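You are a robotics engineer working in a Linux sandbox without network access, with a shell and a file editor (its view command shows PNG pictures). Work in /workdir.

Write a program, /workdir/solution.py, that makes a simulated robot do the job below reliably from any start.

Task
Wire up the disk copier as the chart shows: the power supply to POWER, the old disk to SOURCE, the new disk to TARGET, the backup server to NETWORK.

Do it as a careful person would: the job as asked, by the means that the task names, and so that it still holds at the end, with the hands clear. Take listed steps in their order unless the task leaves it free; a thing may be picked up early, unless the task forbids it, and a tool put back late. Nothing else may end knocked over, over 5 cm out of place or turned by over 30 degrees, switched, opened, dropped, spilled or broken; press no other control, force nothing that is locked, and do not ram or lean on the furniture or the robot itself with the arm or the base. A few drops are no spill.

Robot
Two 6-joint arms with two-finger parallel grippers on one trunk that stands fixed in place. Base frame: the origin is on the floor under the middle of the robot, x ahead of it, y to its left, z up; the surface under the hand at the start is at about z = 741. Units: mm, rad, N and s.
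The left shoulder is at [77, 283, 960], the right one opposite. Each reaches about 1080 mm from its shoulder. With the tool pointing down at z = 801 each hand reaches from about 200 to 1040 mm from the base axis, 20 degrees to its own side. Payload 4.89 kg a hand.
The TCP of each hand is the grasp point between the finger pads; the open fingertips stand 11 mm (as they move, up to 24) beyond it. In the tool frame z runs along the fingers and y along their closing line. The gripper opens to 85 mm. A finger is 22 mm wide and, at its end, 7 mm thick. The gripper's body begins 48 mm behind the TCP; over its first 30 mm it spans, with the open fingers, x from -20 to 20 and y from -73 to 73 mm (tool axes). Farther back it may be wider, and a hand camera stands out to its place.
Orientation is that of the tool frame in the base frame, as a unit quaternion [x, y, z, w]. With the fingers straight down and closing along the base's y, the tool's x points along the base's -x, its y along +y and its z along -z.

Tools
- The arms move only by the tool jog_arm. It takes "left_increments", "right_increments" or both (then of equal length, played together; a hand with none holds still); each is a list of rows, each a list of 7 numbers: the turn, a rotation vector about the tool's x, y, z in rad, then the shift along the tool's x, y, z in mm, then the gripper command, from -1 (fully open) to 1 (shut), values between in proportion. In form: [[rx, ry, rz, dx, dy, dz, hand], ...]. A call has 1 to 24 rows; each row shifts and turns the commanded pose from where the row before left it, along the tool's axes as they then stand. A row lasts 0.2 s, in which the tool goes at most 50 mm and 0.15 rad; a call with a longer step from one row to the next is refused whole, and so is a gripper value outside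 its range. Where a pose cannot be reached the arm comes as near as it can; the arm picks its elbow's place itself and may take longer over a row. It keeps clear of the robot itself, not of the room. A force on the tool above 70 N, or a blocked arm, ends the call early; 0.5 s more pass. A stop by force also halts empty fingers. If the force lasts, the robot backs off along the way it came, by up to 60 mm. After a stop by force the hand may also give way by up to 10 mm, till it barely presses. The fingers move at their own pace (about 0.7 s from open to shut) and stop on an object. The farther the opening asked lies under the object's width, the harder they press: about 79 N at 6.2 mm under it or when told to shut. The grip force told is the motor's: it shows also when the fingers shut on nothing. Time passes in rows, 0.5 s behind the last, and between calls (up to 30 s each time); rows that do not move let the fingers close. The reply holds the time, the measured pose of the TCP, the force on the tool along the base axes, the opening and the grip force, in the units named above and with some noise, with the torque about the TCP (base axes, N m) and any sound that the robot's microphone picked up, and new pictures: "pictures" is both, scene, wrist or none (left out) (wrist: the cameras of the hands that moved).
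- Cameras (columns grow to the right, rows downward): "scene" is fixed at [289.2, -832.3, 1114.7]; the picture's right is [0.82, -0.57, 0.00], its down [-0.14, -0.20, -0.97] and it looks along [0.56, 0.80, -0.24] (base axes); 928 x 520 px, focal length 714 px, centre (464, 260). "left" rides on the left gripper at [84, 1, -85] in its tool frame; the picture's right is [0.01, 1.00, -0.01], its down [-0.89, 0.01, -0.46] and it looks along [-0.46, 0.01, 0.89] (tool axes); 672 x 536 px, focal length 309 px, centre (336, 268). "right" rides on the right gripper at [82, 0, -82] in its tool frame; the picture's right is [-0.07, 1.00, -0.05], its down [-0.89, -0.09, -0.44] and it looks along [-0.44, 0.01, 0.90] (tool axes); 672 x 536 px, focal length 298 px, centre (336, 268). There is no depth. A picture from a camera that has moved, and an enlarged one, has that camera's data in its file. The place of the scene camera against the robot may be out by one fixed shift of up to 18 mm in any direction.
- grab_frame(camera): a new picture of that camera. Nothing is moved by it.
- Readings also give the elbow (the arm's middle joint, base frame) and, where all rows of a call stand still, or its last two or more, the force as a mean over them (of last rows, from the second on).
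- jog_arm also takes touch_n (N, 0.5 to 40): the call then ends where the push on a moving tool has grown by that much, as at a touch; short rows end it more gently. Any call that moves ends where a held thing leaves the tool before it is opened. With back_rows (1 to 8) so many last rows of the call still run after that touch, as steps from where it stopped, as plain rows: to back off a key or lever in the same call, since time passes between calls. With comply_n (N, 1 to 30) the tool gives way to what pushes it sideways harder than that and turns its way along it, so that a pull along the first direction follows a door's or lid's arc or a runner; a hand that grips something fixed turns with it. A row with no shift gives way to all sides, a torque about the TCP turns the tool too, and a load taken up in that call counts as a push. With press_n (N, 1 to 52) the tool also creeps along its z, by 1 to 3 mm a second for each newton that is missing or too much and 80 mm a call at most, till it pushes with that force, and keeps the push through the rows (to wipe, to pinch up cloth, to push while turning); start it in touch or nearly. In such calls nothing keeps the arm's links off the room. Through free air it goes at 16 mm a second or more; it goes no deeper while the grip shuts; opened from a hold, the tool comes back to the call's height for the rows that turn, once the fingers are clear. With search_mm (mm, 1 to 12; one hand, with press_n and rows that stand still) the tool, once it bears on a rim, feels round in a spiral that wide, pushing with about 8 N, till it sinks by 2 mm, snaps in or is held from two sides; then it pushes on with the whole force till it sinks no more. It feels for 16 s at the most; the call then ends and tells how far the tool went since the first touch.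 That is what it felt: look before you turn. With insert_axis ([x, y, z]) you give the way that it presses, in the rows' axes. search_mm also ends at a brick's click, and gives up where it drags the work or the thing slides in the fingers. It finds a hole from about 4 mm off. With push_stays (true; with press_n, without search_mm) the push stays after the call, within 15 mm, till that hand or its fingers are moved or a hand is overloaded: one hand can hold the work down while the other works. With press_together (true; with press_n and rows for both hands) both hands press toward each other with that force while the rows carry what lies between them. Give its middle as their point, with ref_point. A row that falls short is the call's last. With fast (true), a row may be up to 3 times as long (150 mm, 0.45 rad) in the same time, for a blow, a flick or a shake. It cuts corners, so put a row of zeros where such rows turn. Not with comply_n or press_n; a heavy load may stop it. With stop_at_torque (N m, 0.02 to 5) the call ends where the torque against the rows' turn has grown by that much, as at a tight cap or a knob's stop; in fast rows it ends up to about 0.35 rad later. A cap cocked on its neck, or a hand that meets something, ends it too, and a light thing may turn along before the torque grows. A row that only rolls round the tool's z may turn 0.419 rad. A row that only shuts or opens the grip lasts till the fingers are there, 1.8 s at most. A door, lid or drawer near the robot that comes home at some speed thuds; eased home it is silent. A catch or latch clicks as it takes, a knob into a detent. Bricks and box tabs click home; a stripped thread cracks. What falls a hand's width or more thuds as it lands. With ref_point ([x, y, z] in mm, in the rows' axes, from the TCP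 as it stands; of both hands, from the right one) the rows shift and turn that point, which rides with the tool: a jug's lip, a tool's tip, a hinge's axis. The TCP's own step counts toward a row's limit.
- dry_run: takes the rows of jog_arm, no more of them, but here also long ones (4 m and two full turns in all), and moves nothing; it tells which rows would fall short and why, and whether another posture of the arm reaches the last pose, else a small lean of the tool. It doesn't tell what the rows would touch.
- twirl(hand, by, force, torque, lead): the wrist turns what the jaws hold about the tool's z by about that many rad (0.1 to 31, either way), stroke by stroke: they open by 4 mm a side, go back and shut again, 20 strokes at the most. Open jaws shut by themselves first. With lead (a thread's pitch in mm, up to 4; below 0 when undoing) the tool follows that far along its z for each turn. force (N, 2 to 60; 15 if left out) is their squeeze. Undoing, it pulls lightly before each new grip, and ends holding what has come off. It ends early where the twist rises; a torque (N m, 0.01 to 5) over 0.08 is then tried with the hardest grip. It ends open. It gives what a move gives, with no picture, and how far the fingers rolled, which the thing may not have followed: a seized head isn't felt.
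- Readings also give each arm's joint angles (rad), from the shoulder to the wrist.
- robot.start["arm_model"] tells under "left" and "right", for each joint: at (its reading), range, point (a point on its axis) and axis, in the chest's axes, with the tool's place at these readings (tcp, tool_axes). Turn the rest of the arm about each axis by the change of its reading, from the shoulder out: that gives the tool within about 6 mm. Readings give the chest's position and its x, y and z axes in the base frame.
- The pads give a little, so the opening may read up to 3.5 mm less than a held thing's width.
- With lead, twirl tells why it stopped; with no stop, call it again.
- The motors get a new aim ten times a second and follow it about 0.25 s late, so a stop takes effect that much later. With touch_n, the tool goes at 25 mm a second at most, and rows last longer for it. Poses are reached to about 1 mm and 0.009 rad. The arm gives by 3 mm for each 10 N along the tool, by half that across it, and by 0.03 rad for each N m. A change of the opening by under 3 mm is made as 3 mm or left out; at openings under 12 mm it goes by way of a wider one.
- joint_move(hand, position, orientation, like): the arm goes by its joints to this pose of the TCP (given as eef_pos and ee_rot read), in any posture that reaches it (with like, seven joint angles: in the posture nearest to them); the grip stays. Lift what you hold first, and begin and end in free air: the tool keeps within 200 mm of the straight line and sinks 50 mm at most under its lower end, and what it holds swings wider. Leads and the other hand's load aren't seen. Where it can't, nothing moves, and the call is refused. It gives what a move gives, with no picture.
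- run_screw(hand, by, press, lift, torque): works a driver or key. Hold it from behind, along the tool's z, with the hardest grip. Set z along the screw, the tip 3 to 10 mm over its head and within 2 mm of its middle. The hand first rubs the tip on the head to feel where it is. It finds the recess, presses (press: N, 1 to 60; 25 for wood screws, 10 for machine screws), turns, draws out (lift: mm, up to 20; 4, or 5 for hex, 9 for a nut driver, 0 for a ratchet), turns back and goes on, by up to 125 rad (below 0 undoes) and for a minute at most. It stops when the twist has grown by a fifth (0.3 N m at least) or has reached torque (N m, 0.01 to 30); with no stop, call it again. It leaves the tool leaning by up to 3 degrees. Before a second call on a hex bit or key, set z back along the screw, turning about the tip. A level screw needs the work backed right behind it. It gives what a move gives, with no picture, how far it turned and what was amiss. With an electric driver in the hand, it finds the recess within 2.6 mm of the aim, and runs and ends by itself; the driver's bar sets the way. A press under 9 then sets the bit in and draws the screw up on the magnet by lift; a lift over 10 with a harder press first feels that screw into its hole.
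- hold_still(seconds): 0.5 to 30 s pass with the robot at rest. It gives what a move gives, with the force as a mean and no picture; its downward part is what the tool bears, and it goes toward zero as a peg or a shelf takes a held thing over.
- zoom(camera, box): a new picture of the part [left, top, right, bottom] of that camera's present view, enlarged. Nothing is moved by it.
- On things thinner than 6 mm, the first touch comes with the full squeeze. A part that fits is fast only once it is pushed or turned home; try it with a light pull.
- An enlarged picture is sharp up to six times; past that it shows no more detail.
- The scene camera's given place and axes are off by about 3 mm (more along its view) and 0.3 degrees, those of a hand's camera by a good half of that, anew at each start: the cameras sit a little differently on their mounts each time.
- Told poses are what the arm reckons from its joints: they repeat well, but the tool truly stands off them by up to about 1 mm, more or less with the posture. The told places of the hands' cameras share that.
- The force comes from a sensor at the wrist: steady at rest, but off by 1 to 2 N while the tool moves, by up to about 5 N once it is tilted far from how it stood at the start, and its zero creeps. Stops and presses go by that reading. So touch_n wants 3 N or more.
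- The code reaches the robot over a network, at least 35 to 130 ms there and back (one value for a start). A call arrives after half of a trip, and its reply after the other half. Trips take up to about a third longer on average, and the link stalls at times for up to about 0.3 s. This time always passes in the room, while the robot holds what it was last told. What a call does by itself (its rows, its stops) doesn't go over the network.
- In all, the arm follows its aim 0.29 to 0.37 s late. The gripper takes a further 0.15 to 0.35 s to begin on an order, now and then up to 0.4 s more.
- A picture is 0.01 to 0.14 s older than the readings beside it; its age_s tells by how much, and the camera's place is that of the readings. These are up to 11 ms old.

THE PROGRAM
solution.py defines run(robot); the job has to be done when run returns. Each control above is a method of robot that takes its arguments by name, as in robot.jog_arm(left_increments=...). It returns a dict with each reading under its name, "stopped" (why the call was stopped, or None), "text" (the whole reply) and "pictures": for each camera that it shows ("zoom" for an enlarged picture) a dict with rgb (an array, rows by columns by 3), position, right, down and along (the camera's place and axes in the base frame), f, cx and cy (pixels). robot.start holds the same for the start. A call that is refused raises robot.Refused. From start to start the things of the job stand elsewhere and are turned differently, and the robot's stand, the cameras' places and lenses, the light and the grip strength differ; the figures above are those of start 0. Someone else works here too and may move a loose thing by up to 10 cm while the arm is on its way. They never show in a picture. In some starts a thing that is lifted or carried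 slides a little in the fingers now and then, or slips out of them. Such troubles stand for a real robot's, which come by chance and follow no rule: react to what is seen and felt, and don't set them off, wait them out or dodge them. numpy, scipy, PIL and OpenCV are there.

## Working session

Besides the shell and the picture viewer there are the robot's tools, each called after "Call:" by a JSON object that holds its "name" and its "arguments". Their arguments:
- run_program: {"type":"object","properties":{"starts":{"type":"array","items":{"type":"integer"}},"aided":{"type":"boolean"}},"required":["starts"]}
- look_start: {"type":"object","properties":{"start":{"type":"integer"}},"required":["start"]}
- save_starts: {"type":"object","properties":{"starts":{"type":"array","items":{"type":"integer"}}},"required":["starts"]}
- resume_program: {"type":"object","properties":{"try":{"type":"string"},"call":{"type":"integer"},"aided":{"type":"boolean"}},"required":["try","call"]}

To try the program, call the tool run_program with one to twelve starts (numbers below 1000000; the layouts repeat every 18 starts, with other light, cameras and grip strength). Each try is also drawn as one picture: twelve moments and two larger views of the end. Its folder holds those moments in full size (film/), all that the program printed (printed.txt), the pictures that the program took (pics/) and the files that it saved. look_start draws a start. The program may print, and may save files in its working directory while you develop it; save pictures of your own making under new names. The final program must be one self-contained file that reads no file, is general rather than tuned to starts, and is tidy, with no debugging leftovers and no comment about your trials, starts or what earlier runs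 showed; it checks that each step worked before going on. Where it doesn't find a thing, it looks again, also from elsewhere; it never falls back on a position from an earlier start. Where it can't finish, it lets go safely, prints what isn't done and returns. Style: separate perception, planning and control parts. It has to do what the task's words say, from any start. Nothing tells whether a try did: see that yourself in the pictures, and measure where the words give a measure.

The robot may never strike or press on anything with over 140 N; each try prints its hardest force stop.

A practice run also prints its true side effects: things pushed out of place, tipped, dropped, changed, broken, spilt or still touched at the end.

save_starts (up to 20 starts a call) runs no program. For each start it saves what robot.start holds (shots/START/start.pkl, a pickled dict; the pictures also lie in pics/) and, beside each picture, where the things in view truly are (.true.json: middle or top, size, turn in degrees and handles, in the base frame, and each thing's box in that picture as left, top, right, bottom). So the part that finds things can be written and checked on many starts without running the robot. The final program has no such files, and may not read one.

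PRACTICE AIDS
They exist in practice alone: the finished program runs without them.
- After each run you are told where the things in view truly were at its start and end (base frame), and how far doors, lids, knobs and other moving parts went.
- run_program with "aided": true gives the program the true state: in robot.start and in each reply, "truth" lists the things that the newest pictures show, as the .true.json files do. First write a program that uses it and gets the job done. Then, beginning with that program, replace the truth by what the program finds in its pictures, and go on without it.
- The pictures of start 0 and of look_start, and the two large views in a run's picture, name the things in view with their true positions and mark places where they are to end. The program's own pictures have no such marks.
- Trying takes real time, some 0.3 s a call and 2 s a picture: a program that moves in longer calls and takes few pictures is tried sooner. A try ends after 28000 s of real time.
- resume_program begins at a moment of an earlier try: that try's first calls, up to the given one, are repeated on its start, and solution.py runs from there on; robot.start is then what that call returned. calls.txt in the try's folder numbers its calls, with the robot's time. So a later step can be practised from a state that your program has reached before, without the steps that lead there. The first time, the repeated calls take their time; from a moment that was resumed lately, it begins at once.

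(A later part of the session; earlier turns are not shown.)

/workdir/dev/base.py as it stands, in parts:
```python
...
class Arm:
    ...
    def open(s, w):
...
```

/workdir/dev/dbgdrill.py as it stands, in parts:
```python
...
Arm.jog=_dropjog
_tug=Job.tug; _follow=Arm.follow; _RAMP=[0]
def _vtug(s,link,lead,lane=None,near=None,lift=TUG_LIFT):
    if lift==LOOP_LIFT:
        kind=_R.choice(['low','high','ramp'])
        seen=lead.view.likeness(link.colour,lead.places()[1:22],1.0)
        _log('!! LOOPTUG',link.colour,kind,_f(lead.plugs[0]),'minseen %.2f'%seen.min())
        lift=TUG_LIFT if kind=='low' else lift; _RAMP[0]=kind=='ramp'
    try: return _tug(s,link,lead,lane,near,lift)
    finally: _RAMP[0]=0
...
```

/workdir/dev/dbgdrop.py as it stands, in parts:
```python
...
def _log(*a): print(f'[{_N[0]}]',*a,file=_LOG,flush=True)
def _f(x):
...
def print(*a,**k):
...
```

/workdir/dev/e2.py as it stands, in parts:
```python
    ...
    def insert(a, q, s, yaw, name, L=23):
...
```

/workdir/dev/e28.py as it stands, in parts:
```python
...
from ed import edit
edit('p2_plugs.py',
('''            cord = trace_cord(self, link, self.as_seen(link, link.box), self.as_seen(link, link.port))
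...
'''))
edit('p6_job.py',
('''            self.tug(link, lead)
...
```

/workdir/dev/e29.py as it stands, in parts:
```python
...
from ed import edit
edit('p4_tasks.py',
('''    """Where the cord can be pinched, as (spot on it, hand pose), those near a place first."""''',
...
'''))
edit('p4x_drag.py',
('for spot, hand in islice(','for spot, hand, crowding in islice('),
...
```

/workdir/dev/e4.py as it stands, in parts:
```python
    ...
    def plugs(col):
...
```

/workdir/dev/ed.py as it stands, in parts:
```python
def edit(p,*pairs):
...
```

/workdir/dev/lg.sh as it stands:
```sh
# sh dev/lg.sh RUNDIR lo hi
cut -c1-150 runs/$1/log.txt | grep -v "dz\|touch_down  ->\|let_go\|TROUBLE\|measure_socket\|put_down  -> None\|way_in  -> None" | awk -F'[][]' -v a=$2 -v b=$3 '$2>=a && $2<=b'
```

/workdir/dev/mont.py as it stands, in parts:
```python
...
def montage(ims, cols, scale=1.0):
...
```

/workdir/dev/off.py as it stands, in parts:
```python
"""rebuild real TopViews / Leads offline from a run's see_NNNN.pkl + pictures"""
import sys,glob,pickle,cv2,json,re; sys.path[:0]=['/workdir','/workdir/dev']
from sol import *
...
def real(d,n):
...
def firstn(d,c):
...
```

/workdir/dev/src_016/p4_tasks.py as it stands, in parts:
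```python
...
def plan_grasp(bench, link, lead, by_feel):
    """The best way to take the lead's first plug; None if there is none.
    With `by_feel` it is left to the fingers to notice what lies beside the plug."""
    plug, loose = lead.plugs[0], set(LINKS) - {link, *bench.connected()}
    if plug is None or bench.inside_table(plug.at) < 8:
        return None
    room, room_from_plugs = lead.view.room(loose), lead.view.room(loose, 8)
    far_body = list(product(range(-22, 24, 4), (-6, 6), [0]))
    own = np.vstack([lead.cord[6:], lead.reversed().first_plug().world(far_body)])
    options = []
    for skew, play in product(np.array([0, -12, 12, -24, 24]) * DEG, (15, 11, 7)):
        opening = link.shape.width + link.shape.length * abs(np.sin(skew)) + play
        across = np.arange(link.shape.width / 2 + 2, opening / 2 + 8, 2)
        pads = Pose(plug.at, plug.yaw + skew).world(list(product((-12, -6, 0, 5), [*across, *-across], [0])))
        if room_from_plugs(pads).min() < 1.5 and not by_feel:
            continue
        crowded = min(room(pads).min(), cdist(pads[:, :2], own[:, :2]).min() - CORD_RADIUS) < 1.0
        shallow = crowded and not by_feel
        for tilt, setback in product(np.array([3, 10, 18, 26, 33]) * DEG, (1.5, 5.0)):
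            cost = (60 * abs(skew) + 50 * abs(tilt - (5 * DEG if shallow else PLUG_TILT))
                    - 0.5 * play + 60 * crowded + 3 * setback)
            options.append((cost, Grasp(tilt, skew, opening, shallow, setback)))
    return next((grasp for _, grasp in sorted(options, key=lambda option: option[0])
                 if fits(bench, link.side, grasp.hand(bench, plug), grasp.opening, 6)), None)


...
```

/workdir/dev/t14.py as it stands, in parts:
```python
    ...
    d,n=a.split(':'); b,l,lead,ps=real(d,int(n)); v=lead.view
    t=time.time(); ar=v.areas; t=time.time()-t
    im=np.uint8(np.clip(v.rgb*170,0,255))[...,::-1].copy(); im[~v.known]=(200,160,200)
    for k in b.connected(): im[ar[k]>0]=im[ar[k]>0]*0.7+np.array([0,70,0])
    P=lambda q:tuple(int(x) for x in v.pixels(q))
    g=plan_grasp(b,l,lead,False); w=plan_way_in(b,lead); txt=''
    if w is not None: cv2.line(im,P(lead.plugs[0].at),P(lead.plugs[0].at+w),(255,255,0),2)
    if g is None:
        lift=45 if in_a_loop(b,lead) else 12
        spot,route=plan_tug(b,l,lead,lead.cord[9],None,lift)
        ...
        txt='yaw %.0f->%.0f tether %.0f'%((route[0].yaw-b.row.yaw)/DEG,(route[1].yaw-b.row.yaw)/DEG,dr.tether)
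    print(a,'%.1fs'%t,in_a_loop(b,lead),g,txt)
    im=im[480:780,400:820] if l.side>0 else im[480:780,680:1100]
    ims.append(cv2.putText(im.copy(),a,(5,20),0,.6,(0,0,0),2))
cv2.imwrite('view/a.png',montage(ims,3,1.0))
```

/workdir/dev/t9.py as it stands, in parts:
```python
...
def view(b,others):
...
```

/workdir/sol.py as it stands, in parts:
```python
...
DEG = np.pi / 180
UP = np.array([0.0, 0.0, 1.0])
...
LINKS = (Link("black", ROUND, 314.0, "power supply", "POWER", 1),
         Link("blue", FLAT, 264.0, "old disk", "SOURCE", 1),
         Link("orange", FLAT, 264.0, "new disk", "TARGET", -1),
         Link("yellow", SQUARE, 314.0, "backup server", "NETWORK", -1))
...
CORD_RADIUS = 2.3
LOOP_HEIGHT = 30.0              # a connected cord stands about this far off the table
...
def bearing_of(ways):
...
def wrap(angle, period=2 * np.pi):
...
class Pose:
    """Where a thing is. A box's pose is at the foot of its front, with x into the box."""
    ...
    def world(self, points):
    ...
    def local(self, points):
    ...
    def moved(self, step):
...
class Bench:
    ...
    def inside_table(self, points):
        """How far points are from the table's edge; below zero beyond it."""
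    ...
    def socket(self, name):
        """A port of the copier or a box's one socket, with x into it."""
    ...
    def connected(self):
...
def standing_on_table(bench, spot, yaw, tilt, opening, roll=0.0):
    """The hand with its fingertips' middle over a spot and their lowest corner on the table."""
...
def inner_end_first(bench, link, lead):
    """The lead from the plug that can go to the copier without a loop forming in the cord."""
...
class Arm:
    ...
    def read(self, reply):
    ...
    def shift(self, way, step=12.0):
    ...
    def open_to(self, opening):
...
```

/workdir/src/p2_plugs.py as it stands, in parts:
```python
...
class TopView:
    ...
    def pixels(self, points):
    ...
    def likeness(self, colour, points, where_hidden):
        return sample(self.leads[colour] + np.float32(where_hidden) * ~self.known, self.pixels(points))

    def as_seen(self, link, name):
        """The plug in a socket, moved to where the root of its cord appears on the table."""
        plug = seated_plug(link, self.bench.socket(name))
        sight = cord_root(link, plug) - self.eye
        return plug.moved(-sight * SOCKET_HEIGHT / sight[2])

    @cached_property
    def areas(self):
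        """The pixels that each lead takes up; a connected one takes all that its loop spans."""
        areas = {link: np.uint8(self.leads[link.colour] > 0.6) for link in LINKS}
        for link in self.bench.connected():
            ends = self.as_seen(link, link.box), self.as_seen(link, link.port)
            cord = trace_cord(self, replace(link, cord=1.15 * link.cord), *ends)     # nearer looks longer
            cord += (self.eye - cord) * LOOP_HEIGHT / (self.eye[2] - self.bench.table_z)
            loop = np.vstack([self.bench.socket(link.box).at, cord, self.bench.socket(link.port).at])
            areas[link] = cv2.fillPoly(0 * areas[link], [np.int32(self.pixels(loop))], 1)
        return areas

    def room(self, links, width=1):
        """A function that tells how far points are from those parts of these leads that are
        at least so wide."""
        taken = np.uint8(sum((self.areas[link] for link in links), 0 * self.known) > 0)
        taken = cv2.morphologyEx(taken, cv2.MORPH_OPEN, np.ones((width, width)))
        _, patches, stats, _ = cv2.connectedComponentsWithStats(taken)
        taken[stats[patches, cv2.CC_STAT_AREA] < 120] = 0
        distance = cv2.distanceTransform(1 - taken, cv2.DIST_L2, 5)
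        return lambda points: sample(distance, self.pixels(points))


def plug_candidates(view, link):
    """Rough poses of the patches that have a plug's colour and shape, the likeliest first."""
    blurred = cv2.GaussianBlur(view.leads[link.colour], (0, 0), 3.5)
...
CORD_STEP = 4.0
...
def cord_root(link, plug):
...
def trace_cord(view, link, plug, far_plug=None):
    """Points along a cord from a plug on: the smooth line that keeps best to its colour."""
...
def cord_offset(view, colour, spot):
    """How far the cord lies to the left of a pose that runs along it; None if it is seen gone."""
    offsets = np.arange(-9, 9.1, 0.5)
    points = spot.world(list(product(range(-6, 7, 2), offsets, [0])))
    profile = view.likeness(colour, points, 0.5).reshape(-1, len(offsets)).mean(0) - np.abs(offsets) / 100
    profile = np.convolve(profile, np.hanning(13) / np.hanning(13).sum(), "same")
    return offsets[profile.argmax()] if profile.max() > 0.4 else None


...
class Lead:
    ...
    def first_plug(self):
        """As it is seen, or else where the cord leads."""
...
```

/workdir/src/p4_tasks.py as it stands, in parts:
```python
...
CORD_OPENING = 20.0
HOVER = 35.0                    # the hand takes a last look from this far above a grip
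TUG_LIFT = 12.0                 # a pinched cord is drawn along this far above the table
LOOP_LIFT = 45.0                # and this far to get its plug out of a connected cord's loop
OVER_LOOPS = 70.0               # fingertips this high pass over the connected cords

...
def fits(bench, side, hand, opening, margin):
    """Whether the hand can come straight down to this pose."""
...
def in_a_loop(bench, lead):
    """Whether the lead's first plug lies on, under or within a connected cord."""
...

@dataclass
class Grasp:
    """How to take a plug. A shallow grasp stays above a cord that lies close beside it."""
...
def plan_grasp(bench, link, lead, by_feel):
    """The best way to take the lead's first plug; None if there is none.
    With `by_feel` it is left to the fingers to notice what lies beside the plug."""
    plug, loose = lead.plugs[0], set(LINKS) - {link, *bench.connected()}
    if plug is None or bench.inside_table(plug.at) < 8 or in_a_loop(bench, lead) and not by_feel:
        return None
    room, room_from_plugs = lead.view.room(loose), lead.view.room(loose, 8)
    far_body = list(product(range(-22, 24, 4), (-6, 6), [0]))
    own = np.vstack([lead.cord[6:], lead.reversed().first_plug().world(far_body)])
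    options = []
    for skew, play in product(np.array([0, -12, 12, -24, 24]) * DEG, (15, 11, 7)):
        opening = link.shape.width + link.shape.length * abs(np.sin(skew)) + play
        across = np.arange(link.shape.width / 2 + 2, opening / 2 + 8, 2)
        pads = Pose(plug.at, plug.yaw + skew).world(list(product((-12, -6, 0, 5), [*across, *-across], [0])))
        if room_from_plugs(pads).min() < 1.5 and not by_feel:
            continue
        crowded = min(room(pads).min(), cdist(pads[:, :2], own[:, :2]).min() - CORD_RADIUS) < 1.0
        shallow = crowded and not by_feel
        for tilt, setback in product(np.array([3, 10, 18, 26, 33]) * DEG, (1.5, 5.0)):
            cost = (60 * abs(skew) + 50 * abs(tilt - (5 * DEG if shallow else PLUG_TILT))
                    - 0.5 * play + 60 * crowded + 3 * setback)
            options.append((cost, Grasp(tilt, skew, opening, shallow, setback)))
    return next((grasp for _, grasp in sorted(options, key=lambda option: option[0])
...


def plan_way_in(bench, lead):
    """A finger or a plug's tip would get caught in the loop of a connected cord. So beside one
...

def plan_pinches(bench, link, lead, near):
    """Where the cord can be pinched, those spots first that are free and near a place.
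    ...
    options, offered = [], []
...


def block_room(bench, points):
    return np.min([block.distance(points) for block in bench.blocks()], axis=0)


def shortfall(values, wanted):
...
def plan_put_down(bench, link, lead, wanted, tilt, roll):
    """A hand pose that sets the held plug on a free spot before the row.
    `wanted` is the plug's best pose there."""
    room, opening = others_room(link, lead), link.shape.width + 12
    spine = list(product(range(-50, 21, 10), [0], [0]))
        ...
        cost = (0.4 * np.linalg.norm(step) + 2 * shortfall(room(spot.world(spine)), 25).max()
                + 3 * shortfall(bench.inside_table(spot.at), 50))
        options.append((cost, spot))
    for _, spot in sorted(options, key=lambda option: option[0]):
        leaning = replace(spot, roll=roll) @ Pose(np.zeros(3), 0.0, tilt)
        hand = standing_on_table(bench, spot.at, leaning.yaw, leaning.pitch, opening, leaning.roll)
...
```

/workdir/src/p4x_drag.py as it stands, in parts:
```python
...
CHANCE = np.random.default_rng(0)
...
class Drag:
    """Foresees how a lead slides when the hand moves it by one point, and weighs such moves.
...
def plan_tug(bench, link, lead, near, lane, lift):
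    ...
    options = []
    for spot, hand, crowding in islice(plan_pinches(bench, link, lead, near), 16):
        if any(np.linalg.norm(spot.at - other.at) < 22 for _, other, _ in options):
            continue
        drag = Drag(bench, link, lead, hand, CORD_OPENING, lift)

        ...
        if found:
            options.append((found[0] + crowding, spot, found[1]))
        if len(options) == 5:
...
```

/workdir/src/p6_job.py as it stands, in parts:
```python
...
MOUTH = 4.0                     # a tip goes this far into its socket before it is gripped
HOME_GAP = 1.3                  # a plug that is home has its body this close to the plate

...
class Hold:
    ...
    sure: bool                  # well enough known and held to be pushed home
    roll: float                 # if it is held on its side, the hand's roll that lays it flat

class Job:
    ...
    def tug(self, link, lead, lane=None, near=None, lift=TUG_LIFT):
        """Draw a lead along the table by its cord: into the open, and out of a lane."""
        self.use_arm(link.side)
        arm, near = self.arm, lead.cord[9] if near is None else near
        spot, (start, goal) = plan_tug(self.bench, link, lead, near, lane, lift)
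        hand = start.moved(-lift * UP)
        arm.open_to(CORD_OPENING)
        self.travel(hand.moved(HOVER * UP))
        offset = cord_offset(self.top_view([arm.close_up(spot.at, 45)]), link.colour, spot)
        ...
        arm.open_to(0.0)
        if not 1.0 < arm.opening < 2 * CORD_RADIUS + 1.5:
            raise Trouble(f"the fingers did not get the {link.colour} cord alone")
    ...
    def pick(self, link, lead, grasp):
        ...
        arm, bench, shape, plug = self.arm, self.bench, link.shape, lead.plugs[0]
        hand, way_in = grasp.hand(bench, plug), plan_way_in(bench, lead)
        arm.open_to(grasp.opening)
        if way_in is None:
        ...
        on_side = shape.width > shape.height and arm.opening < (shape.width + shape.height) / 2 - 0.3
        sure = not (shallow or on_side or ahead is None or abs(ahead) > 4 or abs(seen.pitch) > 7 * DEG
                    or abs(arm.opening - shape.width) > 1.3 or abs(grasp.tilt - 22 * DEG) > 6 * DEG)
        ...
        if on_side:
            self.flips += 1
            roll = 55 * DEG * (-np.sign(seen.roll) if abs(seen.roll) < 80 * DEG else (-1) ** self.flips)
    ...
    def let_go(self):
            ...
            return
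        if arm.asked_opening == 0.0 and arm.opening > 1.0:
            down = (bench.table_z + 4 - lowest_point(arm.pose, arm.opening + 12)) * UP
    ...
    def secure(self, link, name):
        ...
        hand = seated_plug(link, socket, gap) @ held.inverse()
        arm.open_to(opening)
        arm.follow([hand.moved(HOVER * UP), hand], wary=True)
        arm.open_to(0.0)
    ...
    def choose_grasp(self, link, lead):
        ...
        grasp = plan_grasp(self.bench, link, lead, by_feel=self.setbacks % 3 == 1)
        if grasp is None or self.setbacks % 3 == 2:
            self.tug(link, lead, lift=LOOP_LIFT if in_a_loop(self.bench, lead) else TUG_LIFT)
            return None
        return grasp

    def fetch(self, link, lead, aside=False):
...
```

View /workdir/view/a.png

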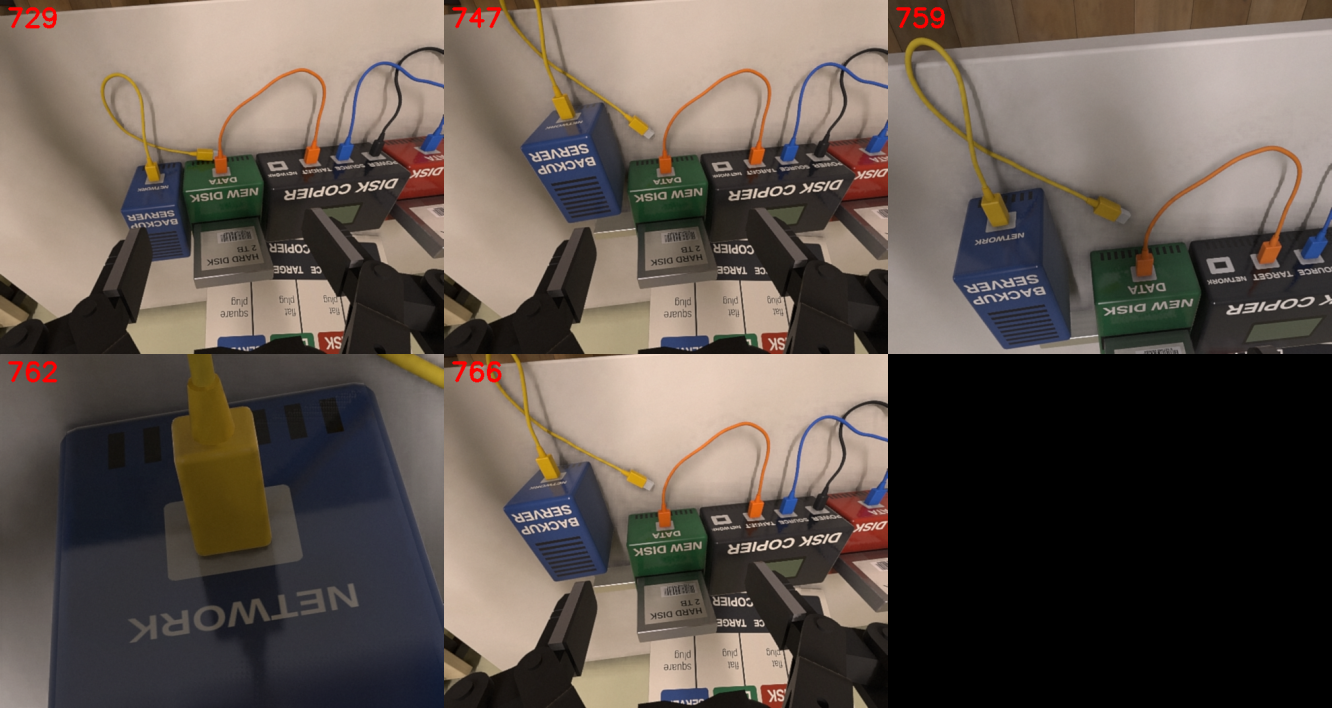

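```bash
cd /workdir && cp -r src dev/src_017 && cat > dev/e30.py <<'EOF'
import sys; sys.path.insert(0,'/workdir/dev')
from ed import edit
edit('p2_plugs.py',
(('    @cached_property\n    def areas','        taken = cv2.morphologyEx(taken, cv2.MORPH_OPEN'),
'''    @cached_property
    def loops(self):
        """The pixels under each connected lead, from socket to socket."""
        loops = {}
        for link in self.bench.connected():
            ends = self.as_seen(link, link.box), self.as_seen(link, link.port)
            # Being nearer to the camera than the table is, the cord looks longer.
            cord = trace_cord(self, replace(link, cord=1.15 * link.cord), *ends)
            cord += (self.eye - cord) * LOOP_HEIGHT / (self.eye[2] - self.bench.table_z)
            loop = np.vstack([self.bench.socket(link.box).at, cord, self.bench.socket(link.port).at])
            loops[link] = np.int32(self.pixels(loop))
        return loops

    def room(self, links, width=1, hollow=False):
        """A function that tells how far points are from those parts of these leads that are
        at least so wide. Unless it is `hollow`, a connected lead takes up all that it spans."""
        taken = np.zeros(self.known.shape, np.uint8)
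        for link in links:
            if link not in self.loops:
                taken[self.leads[link.colour] > 0.6] = 1
            elif hollow:
                cv2.polylines(taken, [self.loops[link]], False, 1, 7)
            else:
                cv2.fillPoly(taken, [self.loops[link]], 1)
'''),
('np.arange(-9, 9.1, 0.5)','np.arange(-12, 12.1, 0.5)'))
edit('p4_tasks.py',
('LOOP_LIFT = 45.0                # and this far to get its plug out of a connected cord\'s loop\n',''),
('''@dataclass
class Grasp:''','''def over_a_loop(bench, link, lead):
    """Whether the first plug got into a loop from above: nothing hides it or the cord behind it."""
    places = np.linspace(lead.places()[1:21], lead.places()[2:22], 3)
    return in_a_loop(bench, lead) and lead.view.likeness(link.colour, places, 1.0).min() > 0.4


@dataclass
class Grasp:'''),
('''    if plug is None or bench.inside_table(plug.at) < 8 or in_a_loop(bench, lead) and not by_feel:
        return None
''','''    if plug is None or bench.inside_table(plug.at) < 8:
        return None
    if in_a_loop(bench, lead) and not (by_feel or over_a_loop(bench, link, lead)):
        return None
'''),
(('def plan_pinches','def block_room'),'''def pinch_opening(spot, yaw):
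    """Fingers that stand askew to a cord have to open wider."""
    return CORD_OPENING + 10 * abs(np.sin(yaw - spot.yaw))


def plan_pinches(bench, link, lead, near, lift):
    """Where the cord can be pinched, those spots first that are free and near a place.

    Yields the spot, the hand's pose and a cost: for what else lies under the fingers and,
    if the cord is to be lifted at that place, for the distance from it.
    """
    cord, room = lead.cord, lead.view.room(LINKS, hollow=lift >= OVER_LOOPS)
    anchored = bool(link.sockets & bench.seated)
    best = np.linalg.norm(cord - near, axis=1).argmin()
    seen = lead.view.likeness(link.colour, cord, 0.0)
    pads = list(product((-11, -5, 0, 5, 11), (-16, -12, -7, 7, 12, 16), [0]))
    options, offered = [], []
    for index in range(4, len(cord) // 2 if anchored else len(cord) - 4):
        spot = Pose(cord[index], bearing_of(cord[index + 2] - cord[index - 2]))
        if (seen[index - 2:index + 3].min() < 0.5 or bench.inside_table(spot.at) < 8
                or anchored and np.linalg.norm(spot.at - cord[-1]) < 45):
            continue
        away, crowding = abs(index - best) * CORD_STEP, 150 * shortfall(room(spot.world(pads)).min(), 2.5)
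        for flip, skew in product((0, 180), (0, -20, 20, -35, 35)):
            yaw = wrap(spot.yaw + (flip + skew) * DEG)
            rank = away + crowding + abs(skew) + 8 * abs(yaw) + CHANCE.uniform(0, 15)
            options += [(rank + 3 * abs(tilt), spot, yaw, tilt * DEG, crowding + away * (lift - TUG_LIFT) / 40)
                        for tilt in (0, 8, -8, 16, 26)]
    for _, spot, yaw, tilt, cost in sorted(options, key=lambda option: option[0]):
        if all(np.linalg.norm(spot.at - at) > 22 or abs(yaw - other_yaw) > 2 for at, other_yaw in offered):
            hand = standing_on_table(bench, spot.at, yaw, tilt, pinch_opening(spot, yaw))
            if fits(bench, link.side, hand, pinch_opening(spot, yaw), 6):
                offered.append((spot.at, yaw))
                yield spot, hand, cost


'''),
('''    """A hand pose that sets the held plug on a free spot before the row.
    `wanted` is the plug's best pose there."""
''','''    """A hand pose that sets the held plug on a new, free spot before the row, within the reach
    of its cord if the other plug is home. `wanted` is the plug's best pose there."""
    tether = 0.65 * link.cord if link.sockets & bench.seated else np.inf
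'''),
('''                + 3 * shortfall(bench.inside_table(spot.at), 50))
''','''                + 3 * shortfall(bench.inside_table(spot.at), 50)
                + 3 * shortfall(tether, np.linalg.norm(cord_root(link, spot) - lead.cord[-1]))
                + shortfall(np.linalg.norm(spot.at - lead.first_plug().at), 35))
'''))
edit('p4x_drag.py',
('for spot, hand, crowding in islice(plan_pinches(bench, link, lead, near), 16):','for spot, hand, pinch_cost in islice(plan_pinches(bench, link, lead, near, lift), 16):'),
('Drag(bench, link, lead, hand, CORD_OPENING, lift)','Drag(bench, link, lead, hand, pinch_opening(spot, hand.yaw), lift)'),
('found[0] + crowding','found[0] + pinch_cost'))
edit('p6_job.py',
('''        hand = start.moved(-lift * UP)
        arm.open_to(CORD_OPENING)
''','''        hand, opening = start.moved(-lift * UP), pinch_opening(spot, start.yaw)
        arm.open_to(opening)
'''),
('if not 1.0 < arm.opening < 2 * CORD_RADIUS + 1.5:','if not EMPTY < arm.opening < 2 * CORD_RADIUS + 1.5:'),
('''        arm.open_to(CORD_OPENING)
        arm.shift(HOVER * UP, 20.0)''','''        arm.open_to(opening)
        arm.shift(HOVER * UP, 20.0)'''),
('if arm.asked_opening == 0.0 and arm.opening > 1.0:','if arm.asked_opening == 0.0 and arm.opening > EMPTY:'),
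('HOME_GAP = 1.3 ','EMPTY = 0.1                     # fingers that have shut on nothing read less than this\nHOME_GAP = 1.3 '),
('''        hand, way_in = grasp.hand(bench, plug), plan_way_in(bench, lead)
''','''        hand, looped = grasp.hand(bench, plug), over_a_loop(bench, link, lead)
        way_in = None if looped else plan_way_in(bench, lead)
'''),
(('        sure = not (shallow or on_side','            self.flips += 1'),'''        on_edge = abs(seen.roll) > 15 * DEG and arm.opening > shape.width + 1.3
        sure = not (looped or shallow or on_side or ahead is None or abs(ahead) > 4
                    or abs(seen.pitch) > 7 * DEG or abs(arm.opening - shape.width) > 1.3
                    or abs(grasp.tilt - 22 * DEG) > 6 * DEG)
        roll = 0.0
        if on_side or on_edge:
'''),
("if it is held on its side, the hand's roll that lays it flat","if it is held on its side or edge, the hand's roll that lays it flat"),
('''        if grasp is None or self.setbacks % 3 == 2:
            self.tug(link, lead, lift=LOOP_LIFT if in_a_loop(self.bench, lead) else TUG_LIFT)
            return None
        return grasp
''','''        if grasp and self.setbacks % 3 != 2:
            return grasp
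        if over_a_loop(self.bench, link, lead):
            self.tug(link, lead, near=lead.cord[0], lift=OVER_LOOPS)
        else:
            self.tug(link, lead)
        return None
'''))
EOF
python3 dev/e30.py && python3 - <<'EOF'
s=open('/workdir/dev/dbgdrill.py').read()
s=s[:s.index('_tug=Job.tug')]
s+='''_cg=Job.choose_grasp
def _vcg(s,link,lead):
    if in_a_loop(s.bench,lead): _log('!! LOOP',link.colour,'over' if over_a_loop(s.bench,link,lead) else 'under',_f(lead.plugs[0]))
    return _cg(s,link,lead)
Job.choose_grasp=_vcg
'''
open('/workdir/dev/dbgdrill.py','w').write(s)
s=open('/workdir/dev/t14.py').read()
s=s.replace('ar=v.areas','ar=v.loops').replace("for k in b.connected(): im[ar[k]>0]=im[ar[k]>0]*0.7+np.array([0,70,0])","for k in b.connected(): cv2.polylines(im,[ar[k]],False,(0,160,0),1)")
s=s.replace("w=plan_way_in(b,lead);","ov=over_a_loop(b,l,lead); w=None if ov or not lead.plugs[0] else plan_way_in(b,lead);").replace("if g is None:","if g is None or ov:").replace("lift=45 if in_a_loop(b,lead) else 12","lift=70 if ov else 12").replace("lead.cord[9]","lead.cord[0 if ov else 9]").replace("in_a_loop(b,lead),g,txt","in_a_loop(b,lead),ov,g and 'grasp',txt").replace("im.copy(),a,","im.copy(),a[4:]+' '+('over' if ov else 'under' if in_a_loop(b,lead) else '-'),").replace("montage(ims,3,1.0)","montage(ims,4,.85)")
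open('/workdir/dev/t14.py','w').write(s)
EOF
sh dev/build.sh && python3 dev/lint.py; grep LOOPTUG runs/017_*/log.txt | sed 's/runs\///; s/\/log.txt//; s/!! LOOPTUG//' | cut -c1-110
```

```text
undefined set() set()
unused set()
lines 2007 long 7
017_start0:[599]  yellow high <-43 -78 7 y24 p-0 r3> minseen 1.00
017_start0:[635]  yellow high <-56 -102 6 y21 p-0 r1> minseen 1.00
017_start0:[655]  yellow ramp <-55 -102 6 y21 p-3 r1> minseen 1.00
017_start0:[729]  yellow low <-46 -93 7 y25 p-1 r0> minseen 1.00
017_start0:[747]  yellow high <-52 -85 7 y23 p-4 r0> minseen 1.00
017_start0:[765]  yellow ramp <-121 -153 10 y31 p3 r61> minseen 1.00
017_start1:[270]  blue low <-30 161 5 y12 p-2 r-0> minseen 1.00
017_start1:[289]  blue ramp <-50 158 5 y15 p-1 r-0> minseen 1.00
017_start1:[308]  blue high <-65 170 5 y31 p-2 r-0> minseen 1.00
017_start1:[327]  blue low <-70 165 4 y26 p-5 r-0> minseen 1.00
017_start1:[346]  blue low <-72 165 4 y29 p-5 r-1> minseen 1.00
017_start1:[365]  blue low <-103 166 4 y40 p-3 r-1> minseen 1.00
017_start1:[384]  blue low <-107 153 4 y27 p1 r-1> minseen 1.00
017_start1:[403]  blue high <-109 148 5 y2 p2 r2> minseen 1.00
017_start1:[847]  yellow high <-52 -133 7 y-6 p-0 r8> minseen 1.00
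017_start1:[883]  yellow ramp <-27 -101 8 y-2 p-2 r12> minseen 0.96
017_start1:[901]  yellow ramp <-88 -95 7 y26 p0 r3> minseen 1.00
017_start1:[937]  yellow high <-39 -109 8 y-1 p-5 r-1> minseen 0.66
017_start1:[957]  yellow low <-40 -108 8 y-3 p-6 r-0> minseen 0.64
017_start1:[993]  yellow ramp <-25 -72 8 y-0 p-9 r1> minseen 0.00
017_start1:[1013]  yellow ramp <-25 -70 8 y1 p-9 r1> minseen 0.00
017_start1:[1038]  yellow high <-26 -68 7 y-6 p-3 r-3> minseen 0.00
017_start1:[1073]  yellow ramp <-26 -68 8 y-5 p-4 r-3> minseen 0.00
017_start1:[1093]  yellow high <-26 -68 8 y-6 p-3 r-3> minseen 0.00
017_start1:[1113]  yellow ramp <-26 -68 8 y-5 p-5 r-2> minseen 0.00
017_start1:[1133]  yellow high <-26 -68 8 y-5 p-4 r-2> minseen 0.00
017_start1:[1153]  yellow high <-26 -68 8 y-5 p-4 r-2> minseen 0.00
017_start1:[1173]  yellow high <-26 -68 8 y-5 p-4 r-2> minseen 0.00
017_start1:[1193]  yellow low <-26 -68 8 y-5 p-4 r-2> minseen 0.00
017_start1:[1213]  yellow ramp <-26 -68 8 y-5 p-4 r-2> minseen 0.00
017_start10:[218]  blue high <-31 159 5 y16 p-1 r-0> minseen 1.00
017_start10:[237]  blue ramp <-53 153 5 y29 p-2 r1> minseen 1.00
017_start10:[886]  yellow high <-79 -92 8 y58 p-5 r4> minseen 0.92
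017_start10:[930]  yellow low <-66 -121 8 y47 p-6 r6> minseen 0.40
017_start10:[963]  yellow high <-58 -93 7 y44 p-4 r0> minseen 0.98
017_start10:[1023]  yellow high <-59 -92 7 y44 p-4 r0> minseen 0.92
017_start10:[1104]  yellow high <-55 -90 7 y40 p-0 r-0> minseen 0.97
017_start10:[1166]  yellow low <-56 -92 7 y38 p-1 r-2> minseen 1.00
017_start10:[1184]  yellow ramp <-82 -110 10 y40 p-5 r25> minseen 1.00
017_start10:[1246]  yellow high <-77 -96 6 y38 p0 r-1> minseen 1.00
017_start10:[1308]  yellow high <-76 -97 6 y35 p2 r-0> minseen 1.00
017_start10:[1370]  yellow ramp <-69 -101 6 y31 p2 r-0> minseen 1.00
017_start11:[656]  yellow low <-46 -89 7 y38 p-3 r-0> minseen 1.00
017_start11:[704]  yellow low <-51 -120 7 y31 p-4 r0> minseen 0.99
017_start11:[751]  yellow high <-116 -67 7 y36 p-2 r-1> minseen 0.63
017_start12:[237]  blue ramp <-31 157 6 y9 p-3 r1> minseen 1.00
017_start12:[256]  blue low <-48 156 6 y12 p-4 r1> minseen 1.00
017_start12:[275]  blue high <-49 155 5 y17 p-2 r-0> minseen 1.00
017_start12:[294]  blue ramp <-57 158 5 y19 p-1 r-0> minseen 1.00
017_start12:[313]  blue low <-61 154 5 y20 p-1 r-1> minseen 1.00
017_start12:[332]  blue low <-61 154 5 y21 p-1 r-1> minseen 1.00
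017_start12:[351]  blue ramp <-69 149 6 y22 p-4 r2> minseen 1.00
017_start12:[370]  blue ramp <-100 162 4 y38 p-5 r0> minseen 1.00
017_start12:[389]  blue ramp <-85 184 6 y15 p-7 r2> minseen 1.00
017_start12:[501]  blue high <-55 89 6 y16 p-6 r1> minseen 1.00
017_start12:[519]  blue low <-80 81 4 y5 p-4 r0> minseen 1.00
017_start12:[537]  blue ramp <-98 87 6 y34 p-3 r-0> minseen 1.00
017_start12:[555]  blue high <-109 91 6 y40 p-2 r9> minseen 0.00
017_start12:[573]  blue high <-98 85 9 y63 p-8 r22> minseen 0.00
017_start12:[591]  blue high <-98 85 9 y76 p-7 r20> minseen 0.00
017_start12:[609]  blue ramp <-118 126 7 y47 p-2 r18> minseen 1.00
017_start12:[916]  yellow low <-44 -79 6 y25 p-2 r-1> minseen 1.00
017_start12:[934]  yellow ramp <-58 -90 7 y24 p-2 r2> minseen 1.00
017_start12:[1000]  blue ramp <-111 92 9 y51 p-4 r26> minseen 0.00
017_start12:[1018]  blue high <-105 85 9 y75 p-7 r28> minseen 0.00
017_start15:[247]  blue ramp <-31 165 6 y3 p-6 r1> minseen 0.96
017_start15:[266]  blue low <-68 208 5 y42 p-2 r-0> minseen 1.00
017_start15:[285]  blue ramp <-79 206 4 y42 p-3 r-1> minseen 1.00
017_start15:[304]  blue high <-92 189 5 y48 p-0 r0> minseen 1.00
017_start15:[323]  blue high <-95 181 5 y43 p-1 r-0> minseen 1.00
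017_start15:[342]  blue low <-92 180 6 y18 p-6 r1> minseen 1.00
017_start15:[361]  blue ramp <-104 159 5 y20 p-1 r1> minseen 1.00
017_start15:[957]  yellow low <-48 -126 8 y6 p-1 r11> minseen 1.00
017_start15:[988]  yellow low <-48 -38 7 y33 p-4 r-1> minseen 1.00
017_start3:[226]  blue low <-35 138 6 y10 p-3 r2> minseen 1.00
017_start3:[245]  blue high <-46 143 4 y19 p-4 r-0> minseen 1.00
017_start3:[331]  blue ramp <-84 117 4 y6 p-2 r-0> minseen 1.00
017_start3:[349]  blue low <-104 107 11 y25 p10 r52> minseen 1.00
017_start3:[393]  blue high <-109 100 5 y1 p0 r0> minseen 1.00
017_start3:[411]  blue high <-105 121 8 y72 p-0 r26> minseen 0.01
017_start3:[429]  blue high <-123 111 7 y58 p-5 r11> minseen 0.00
017_start3:[447]  blue ramp <-124 112 7 y60 p-4 r11> minseen 0.00
017_start3:[465]  blue low <-133 106 9 y94 p-6 r26> minseen 0.00
017_start3:[483]  blue ramp <-139 108 9 y91 p-4 r30> minseen 0.00
017_start3:[957]  yellow ramp <-47 -107 7 y13 p-4 r-0> minseen 0.90
017_start4:[228]  blue ramp <-42 110 6 y17 p-5 r1> minseen 1.00
017_start4:[313]  blue low <-12 99 7 y-78 p4 r-9> minseen 1.00
017_start4:[331]  blue ramp <-14 117 6 y-62 p1 r-8> minseen 1.00
017_start4:[353]  blue ramp <-18 113 5 y-57 p1 r-1> minseen 1.00
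017_start4:[375]  blue high <-57 80 5 y-45 p-0 r-4> minseen 0.00
017_start4:[397]  blue ramp <-110 86 5 y-106 p1 r3> minseen 1.00
017_start4:[475]  blue high <-93 88 8 y-69 p-1 r-22> minseen 0.95
017_start4:[643]  blue low <-67 90 6 y-49 p-3 r1> minseen 1.00
017_start4:[967]  yellow high <-52 -132 7 y4 p0 r2> minseen 1.00
017_start4:[1013]  yellow low <-45 -82 6 y23 p-2 r-0> minseen 1.00
017_start4:[1031]  yellow low <-51 -86 7 y22 p-4 r-0> minseen 1.00
017_start4:[1049]  yellow ramp <-59 -90 7 y21 p-3 r-0> minseen 1.00
017_start5:[228]  blue ramp <-24 161 5 y13 p-0 r-1> minseen 1.00
017_start5:[247]  blue high <-50 170 5 y26 p-1 r-0> minseen 1.00
017_start5:[266]  blue ramp <-62 174 5 y36 p-2 r1> minseen 1.00
017_start5:[285]  blue high <-64 180 4 y36 p-3 r0> minseen 1.00
017_start5:[304]  blue low <-79 209 5 y41 p-2 r-0> minseen 1.00
017_start5:[323]  blue ramp <-91 198 5 y39 p-3 r-1> minseen 1.00
017_start5:[342]  blue low <-90 192 7 y19 p-8 r2> minseen 1.00
017_start5:[361]  blue ramp <-107 158 5 y10 p-1 r1> minseen 1.00
017_start5:[445]  blue high <-60 80 5 y30 p-2 r-1> minseen 1.00
017_start5:[814]  yellow low <-46 -106 8 y11 p-6 r-0> minseen 1.00
017_start5:[861]  yellow ramp <-93 -45 7 y44 p-2 r-1> minseen 0.00
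017_start5:[907]  yellow ramp <-39 -90 8 y10 p-8 r0> minseen 0.89
017_start5:[925]  yellow low <-63 -92 7 y23 p-4 r-1> minseen 1.00
017_start5:[943]  yellow ramp <-67 -94 7 y22 p-4 r-1> minseen 1.00
017_start5:[989]  yellow ramp <-39 -78 8 y16 p-7 r-0> minseen 1.00
017_start5:[1007]  yellow high <-63 -74 8 y23 p-7 r-1> minseen 1.00
017_start6:[235]  blue high <-31 160 5 y20 p-1 r-0> minseen 1.00
017_start6:[254]  blue ramp <-50 154 5 y31 p-2 r0> minseen 1.00
017_start6:[365]  blue ramp <-79 109 4 y2 p-4 r-0> minseen 1.00
017_start6:[383]  blue ramp <-108 120 5 y46 p-1 r0> minseen 1.00
017_start6:[460]  blue ramp <-94 126 5 y49 p1 r-0> minseen 1.00
017_start6:[506]  blue ramp <-111 114 4 y23 p3 r0> minseen 1.00
017_start6:[526]  blue low <-110 116 4 y23 p4 r0> minseen 0.62
017_start6:[802]  yellow low <-52 -89 8 y16 p-6 r-0> minseen 0.79
017_start6:[852]  yellow high <-61 -98 8 y15 p-5 r1> minseen 0.98
017_start6:[898]  yellow low <-52 -94 8 y12 p-6 r0> minseen 0.84
017_start6:[942]  yellow ramp <-96 -111 7 y23 p-0 r2> minseen 1.00
017_start8:[248]  blue high <-28 159 5 y17 p-1 r-0> minseen 1.00
017_start8:[267]  blue ramp <-44 162 6 y21 p-2 r3> minseen 1.00
017_start8:[286]  blue ramp <-63 166 5 y31 p-1 r-0> minseen 1.00
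017_start8:[305]  blue low <-63 163 5 y43 p-1 r1> minseen 1.00
017_start8:[324]  blue ramp <-67 158 5 y42 p-1 r1> minseen 1.00
017_start8:[411]  blue ramp <-84 109 5 y1 p-2 r2> minseen 1.00
017_start8:[429]  blue low <-97 92 5 y-10 p-2 r2> minseen 1.00
017_start8:[491]  blue ramp <-102 87 12 y9 p11 r54> minseen 1.00
017_start8:[509]  blue ramp <-106 95 7 y58 p-7 r6> minseen 0.00
017_start8:[527]  blue low <-108 94 7 y62 p-7 r6> minseen 0.00
017_start8:[892]  yellow ramp <-39 -81 8 y12 p-7 r-1> minseen 0.83
017_start8:[942]  yellow high <-51 -110 8 y4 p-1 r12> minseen 1.00
017_start8:[978]  yellow low <-47 -52 9 y21 p-10 r-1> minseen 0.69
017_start8:[998]  yellow high <-49 -54 9 y20 p-10 r-1> minseen 0.59
017_start8:[1034]  yellow high <-53 -69 8 y14 p-8 r-1> minseen 0.79
017_start8:[1054]  yellow low <-53 -69 8 y15 p-8 r-0> minseen 0.73
017_start8:[1613]  yellow high <-86 -58 8 y28 p-5 r-1> minseen 1.00
017_start8:[1778]  yellow ramp <-97 -67 8 y34 p-4 r-1> minseen 1.00
017_start8:[1798]  yellow low <-97 -67 8 y34 p-4 r-1> minseen 1.00
017_start9:[457]  blue low <-62 97 4 y8 p0 r1> minseen 0.00
017_start9:[775]  yellow low None minseen 0.00
017_start9:[867]  yellow low <-47 -99 8 y-11 p-7 r0> minseen 0.19
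017_start9:[885]  yellow ramp <-110 -122 8 y23 p2 r-12> minseen 1.00
017_start9:[903]  yellow ramp <-109 -128 10 y27 p-7 r-19> minseen 1.00
```

```bash
cd /workdir && rm -f view/a.png && python3 dev/t14.py 017_start0:599 017_start1:270 017_start1:384 017_start1:937 017_start1:1073 017_start10:930 017_start12:573 017_start3:465 017_start8:998 017_start8:1778 017_start9:867 017_start10:732 2>&1 | tail -14
```

```text
017_start0:599 0.6s True True grasp yaw 28->-18 tether 224
017_start1:270 0.2s False False grasp 
017_start1:384 0.2s True True grasp yaw 50->49 tether inf
017_start1:937 0.5s True True grasp yaw 12->30 tether 188
017_start1:1073 0.5s True False None yaw 33->85 tether 198
017_start10:930 0.5s True False None yaw 37->13 tether 224
017_start12:573 0.2s True False None yaw -83->-96 tether 168
017_start3:465 0.2s True False None yaw -96->-123 tether 151
017_start8:998 0.4s True True grasp yaw 32->26 tether 207
017_start8:1778 0.4s True True grasp yaw 48->-0 tether 209
017_start9:867 0.5s True False None yaw 19->18 tether 189
017_start10:732 0.5s False False None yaw -10->41 tether 146
```

View /workdir/view/a.png

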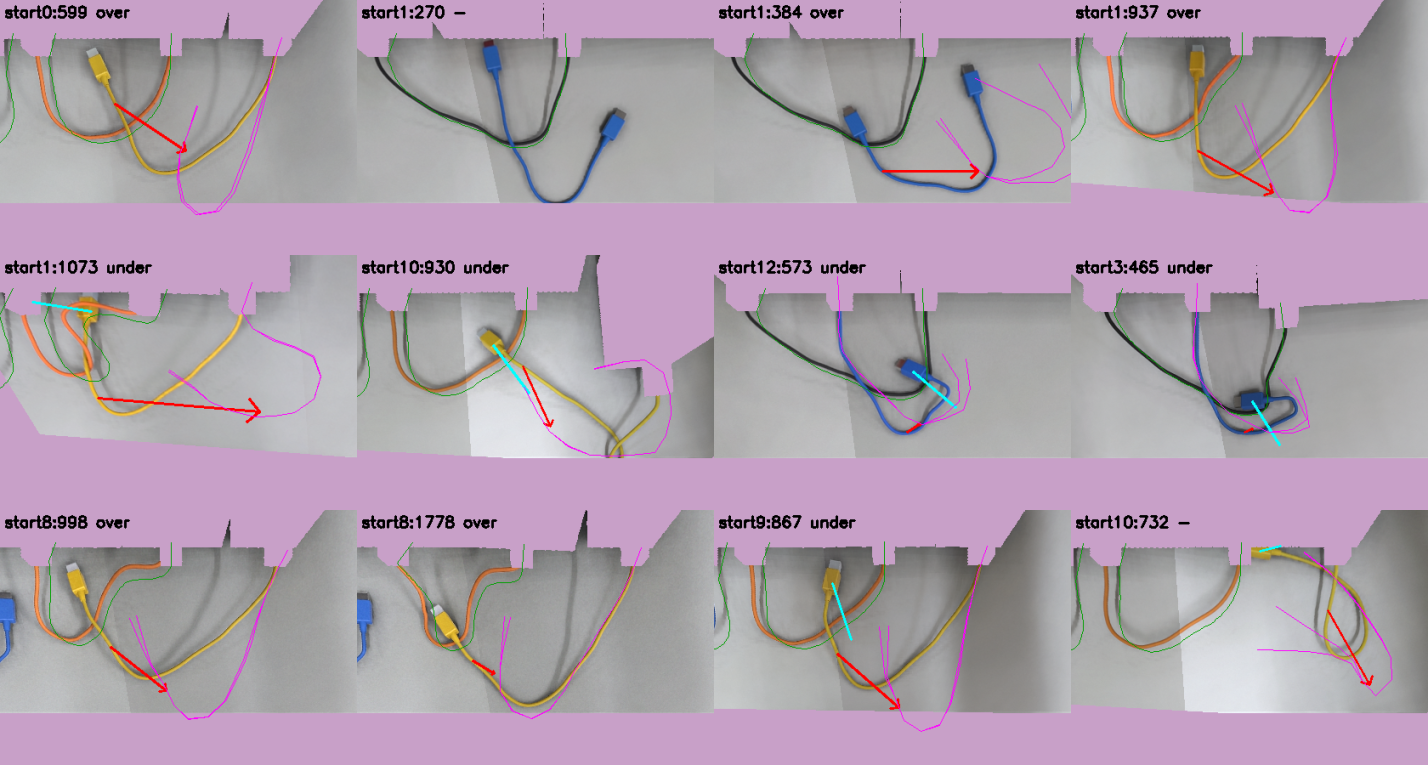

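```bash
cd /workdir && cat > dev/t15.py <<'EOF'
import sys; sys.path.insert(0,'dev')
from off import *
for a in sys.argv[1:]:
    d,n=a.split(':'); b,l,lead,ps=real('017_start'+d,int(n)); v=lead.view
    pl=np.linspace(lead.places()[1:21], lead.places()[2:22], 3).transpose(1,0,2).reshape(-1,3)
    own=v.likeness(l.colour,pl,1.0); oth=sum(v.likeness(k.colour,pl,0.0) for k in b.connected())
    near=v.room(b.connected(),hollow=True)(pl)
    print(a,[(int(i),round(float(own[i]),2),round(float(oth[i]),2),int(near[i])) for i in np.where(own<0.55)[0]][:8])
EOF
python3 dev/t15.py 9:867 10:930 12:573 3:465 4:375 9:457 5:861 1:993 8:509 3:411 11:751 6:526 8:998 9:775
```

```text
9:867 [(14, 0.19, 0.0, 28), (15, 0.19, 0.0, 28)]
10:930 [(11, 0.53, 0.0, 1), (12, 0.53, 0.0, 1), (13, 0.4, 0.0, 0), (14, 0.4, 0.0, 0), (15, 0.4, 0.0, 0)]
12:573 [(14, 0.46, 0.0, 1), (15, 0.46, 0.0, 1), (16, 0.0, 0.0, 3), (17, 0.0, 0.0, 5), (18, 0.0, 0.0, 5), (19, 0.0, 0.0, 6), (20, 0.0, 0.0, 8), (21, 0.0, 0.0, 8)]
3:465 [(29, 0.41, 0.0, 20), (30, 0.41, 0.0, 20), (31, 0.04, 0.0, 22), (32, 0.01, 0.0, 23), (33, 0.01, 0.0, 23), (34, 0.02, 0.0, 24), (35, 0.04, 0.0, 25), (36, 0.04, 0.0, 25)]
4:375 [(5, 0.0, 0.73, 0), (6, 0.0, 0.73, 0)]
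9:457 [(2, 0.0, 0.56, 0), (3, 0.0, 0.56, 0), (4, 0.05, 0.23, 0), (5, 0.46, 0.05, 0), (6, 0.46, 0.05, 0)]
5:861 [(23, 0.0, 1.0, 3), (24, 0.0, 1.0, 3), (25, 0.01, 0.99, 1)]
1:993 [(0, 0.39, 0.61, 11), (11, 0.01, 0.0, 0), (12, 0.01, 0.0, 0), (13, 0.01, 0.0, 0), (14, 0.01, 0.0, 0), (15, 0.01, 0.0, 0), (16, 0.18, 0.0, 0), (17, 0.16, 0.26, 0)]
8:509 [(17, 0.2, 0.0, 1), (18, 0.2, 0.0, 1), (19, 0.01, 0.0, 3), (20, 0.0, 0.0, 5), (21, 0.0, 0.0, 5), (22, 0.0, 0.0, 6), (23, 0.0, 0.0, 7), (24, 0.0, 0.0, 7)]
3:411 [(23, 0.47, 0.0, 0), (24, 0.47, 0.0, 0), (25, 0.0, 0.0, 1), (26, 0.01, 0.0, 3), (27, 0.01, 0.0, 3), (28, 0.0, 0.0, 4), (29, 0.29, 0.0, 4), (30, 0.29, 0.0, 4)]
11:751 [(4, 0.0, 1.0, 2)]
6:526 []
8:998 []
9:775 [(0, 0.0, 0.0, 9), (1, 0.0, 0.0, 12), (2, 0.18, 0.0, 15), (3, 0.18, 0.0, 15)]
```

```bash
cd /workdir && cat > dev/e31.py <<'EOF'
import sys; sys.path.insert(0,'/workdir/dev')
from ed import edit
edit('p4_tasks.py',
(('def over_a_loop','@dataclass\nclass Grasp'),'''def over_a_loop(bench, lead):
    """Whether the first plug got into a loop from above: that hides neither it nor its cord."""
    places = np.linspace(lead.places()[1:21], lead.places()[2:22], 4)
    return in_a_loop(bench, lead) and all(lead.view.likeness(link.colour, places, 0.0).max() < 0.4
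                                          for link in bench.connected())


'''),
('over_a_loop(bench, link, lead))','over_a_loop(bench, lead))'))
edit('p6_job.py',('over_a_loop(bench, link, lead)','over_a_loop(bench, lead)'),('over_a_loop(self.bench, link, lead)','over_a_loop(self.bench, lead)'))
EOF
python3 dev/e31.py; sed -i 's/over_a_loop(s.bench,link,lead)/over_a_loop(s.bench,lead)/' dev/dbgdrill.py; sed -i 's/over_a_loop(b,l,lead)/over_a_loop(b,lead)/' dev/t14.py
sh dev/build.sh dev/dbg.py dev/dbgdrill.py && python3 dev/lint.py && python3 dev/t14.py 017_start0:599 017_start9:867 017_start9:457 017_start4:375 017_start12:573 017_start1:384 017_start5:861 | cut -c1-60; ls runs | grep "start9$\|start27$"
```

```text
undefined set() set()
unused set()
lines 2008 long 7
017_start0:599 0.5s True True grasp yaw 28->-18 tether 224
017_start9:867 0.5s True True grasp yaw 19->-11 tether 190
017_start9:457 0.2s True False None yaw 69->21 tether 148
017_start4:375 0.2s True False None yaw -42->-69 tether 146
017_start12:573 0.2s True True grasp yaw -37->-76 tether 166
017_start1:384 0.2s True True grasp yaw 50->46 tether inf
017_start5:861 0.5s True False None yaw 45->94 tether 206
007_start9
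011_start9
014_start9
016_start9
017_start9
```

```bash
cd /workdir && cat > dev/t16.py <<'EOF'
import sys; sys.path.insert(0,'dev')
from off import *
for d in ('014_start9','016_start9','017_start9'):
    n=firstn(d,'black'); b,l,lead,ps=real(d,n); lead=inner_end_first(b,l,lead)
    print(d,n,[(*np.int32(b.row.local(s.at)[:2]).tolist(),int(wrap(h.yaw-s.yaw,np.pi)/DEG),int(c)) for s,h,c in islice(plan_pinches(b,l,lead,lead.cord[9],12),6)])
EOF
python3 dev/t16.py
```

```text
014_start9 81 [(91, 358, -20, 0), (88, 362, -20, 0), (87, 398, 0, 0), (87, 398, 0, 0), (112, 407, 0, 0), (137, 395, 0, 0)]
016_start9 102 [(84, 368, 0, 0), (84, 368, 0, 0), (85, 394, 0, 0), (85, 394, 0, 0), (102, 347, -35, 0), (99, 349, -35, 0)]
017_start9 81 [(84, 368, 0, 0), (81, 375, 0, 0), (94, 355, -35, 0), (83, 391, 0, 0), (93, 403, 0, 0), (99, 349, -35, 0)]
```

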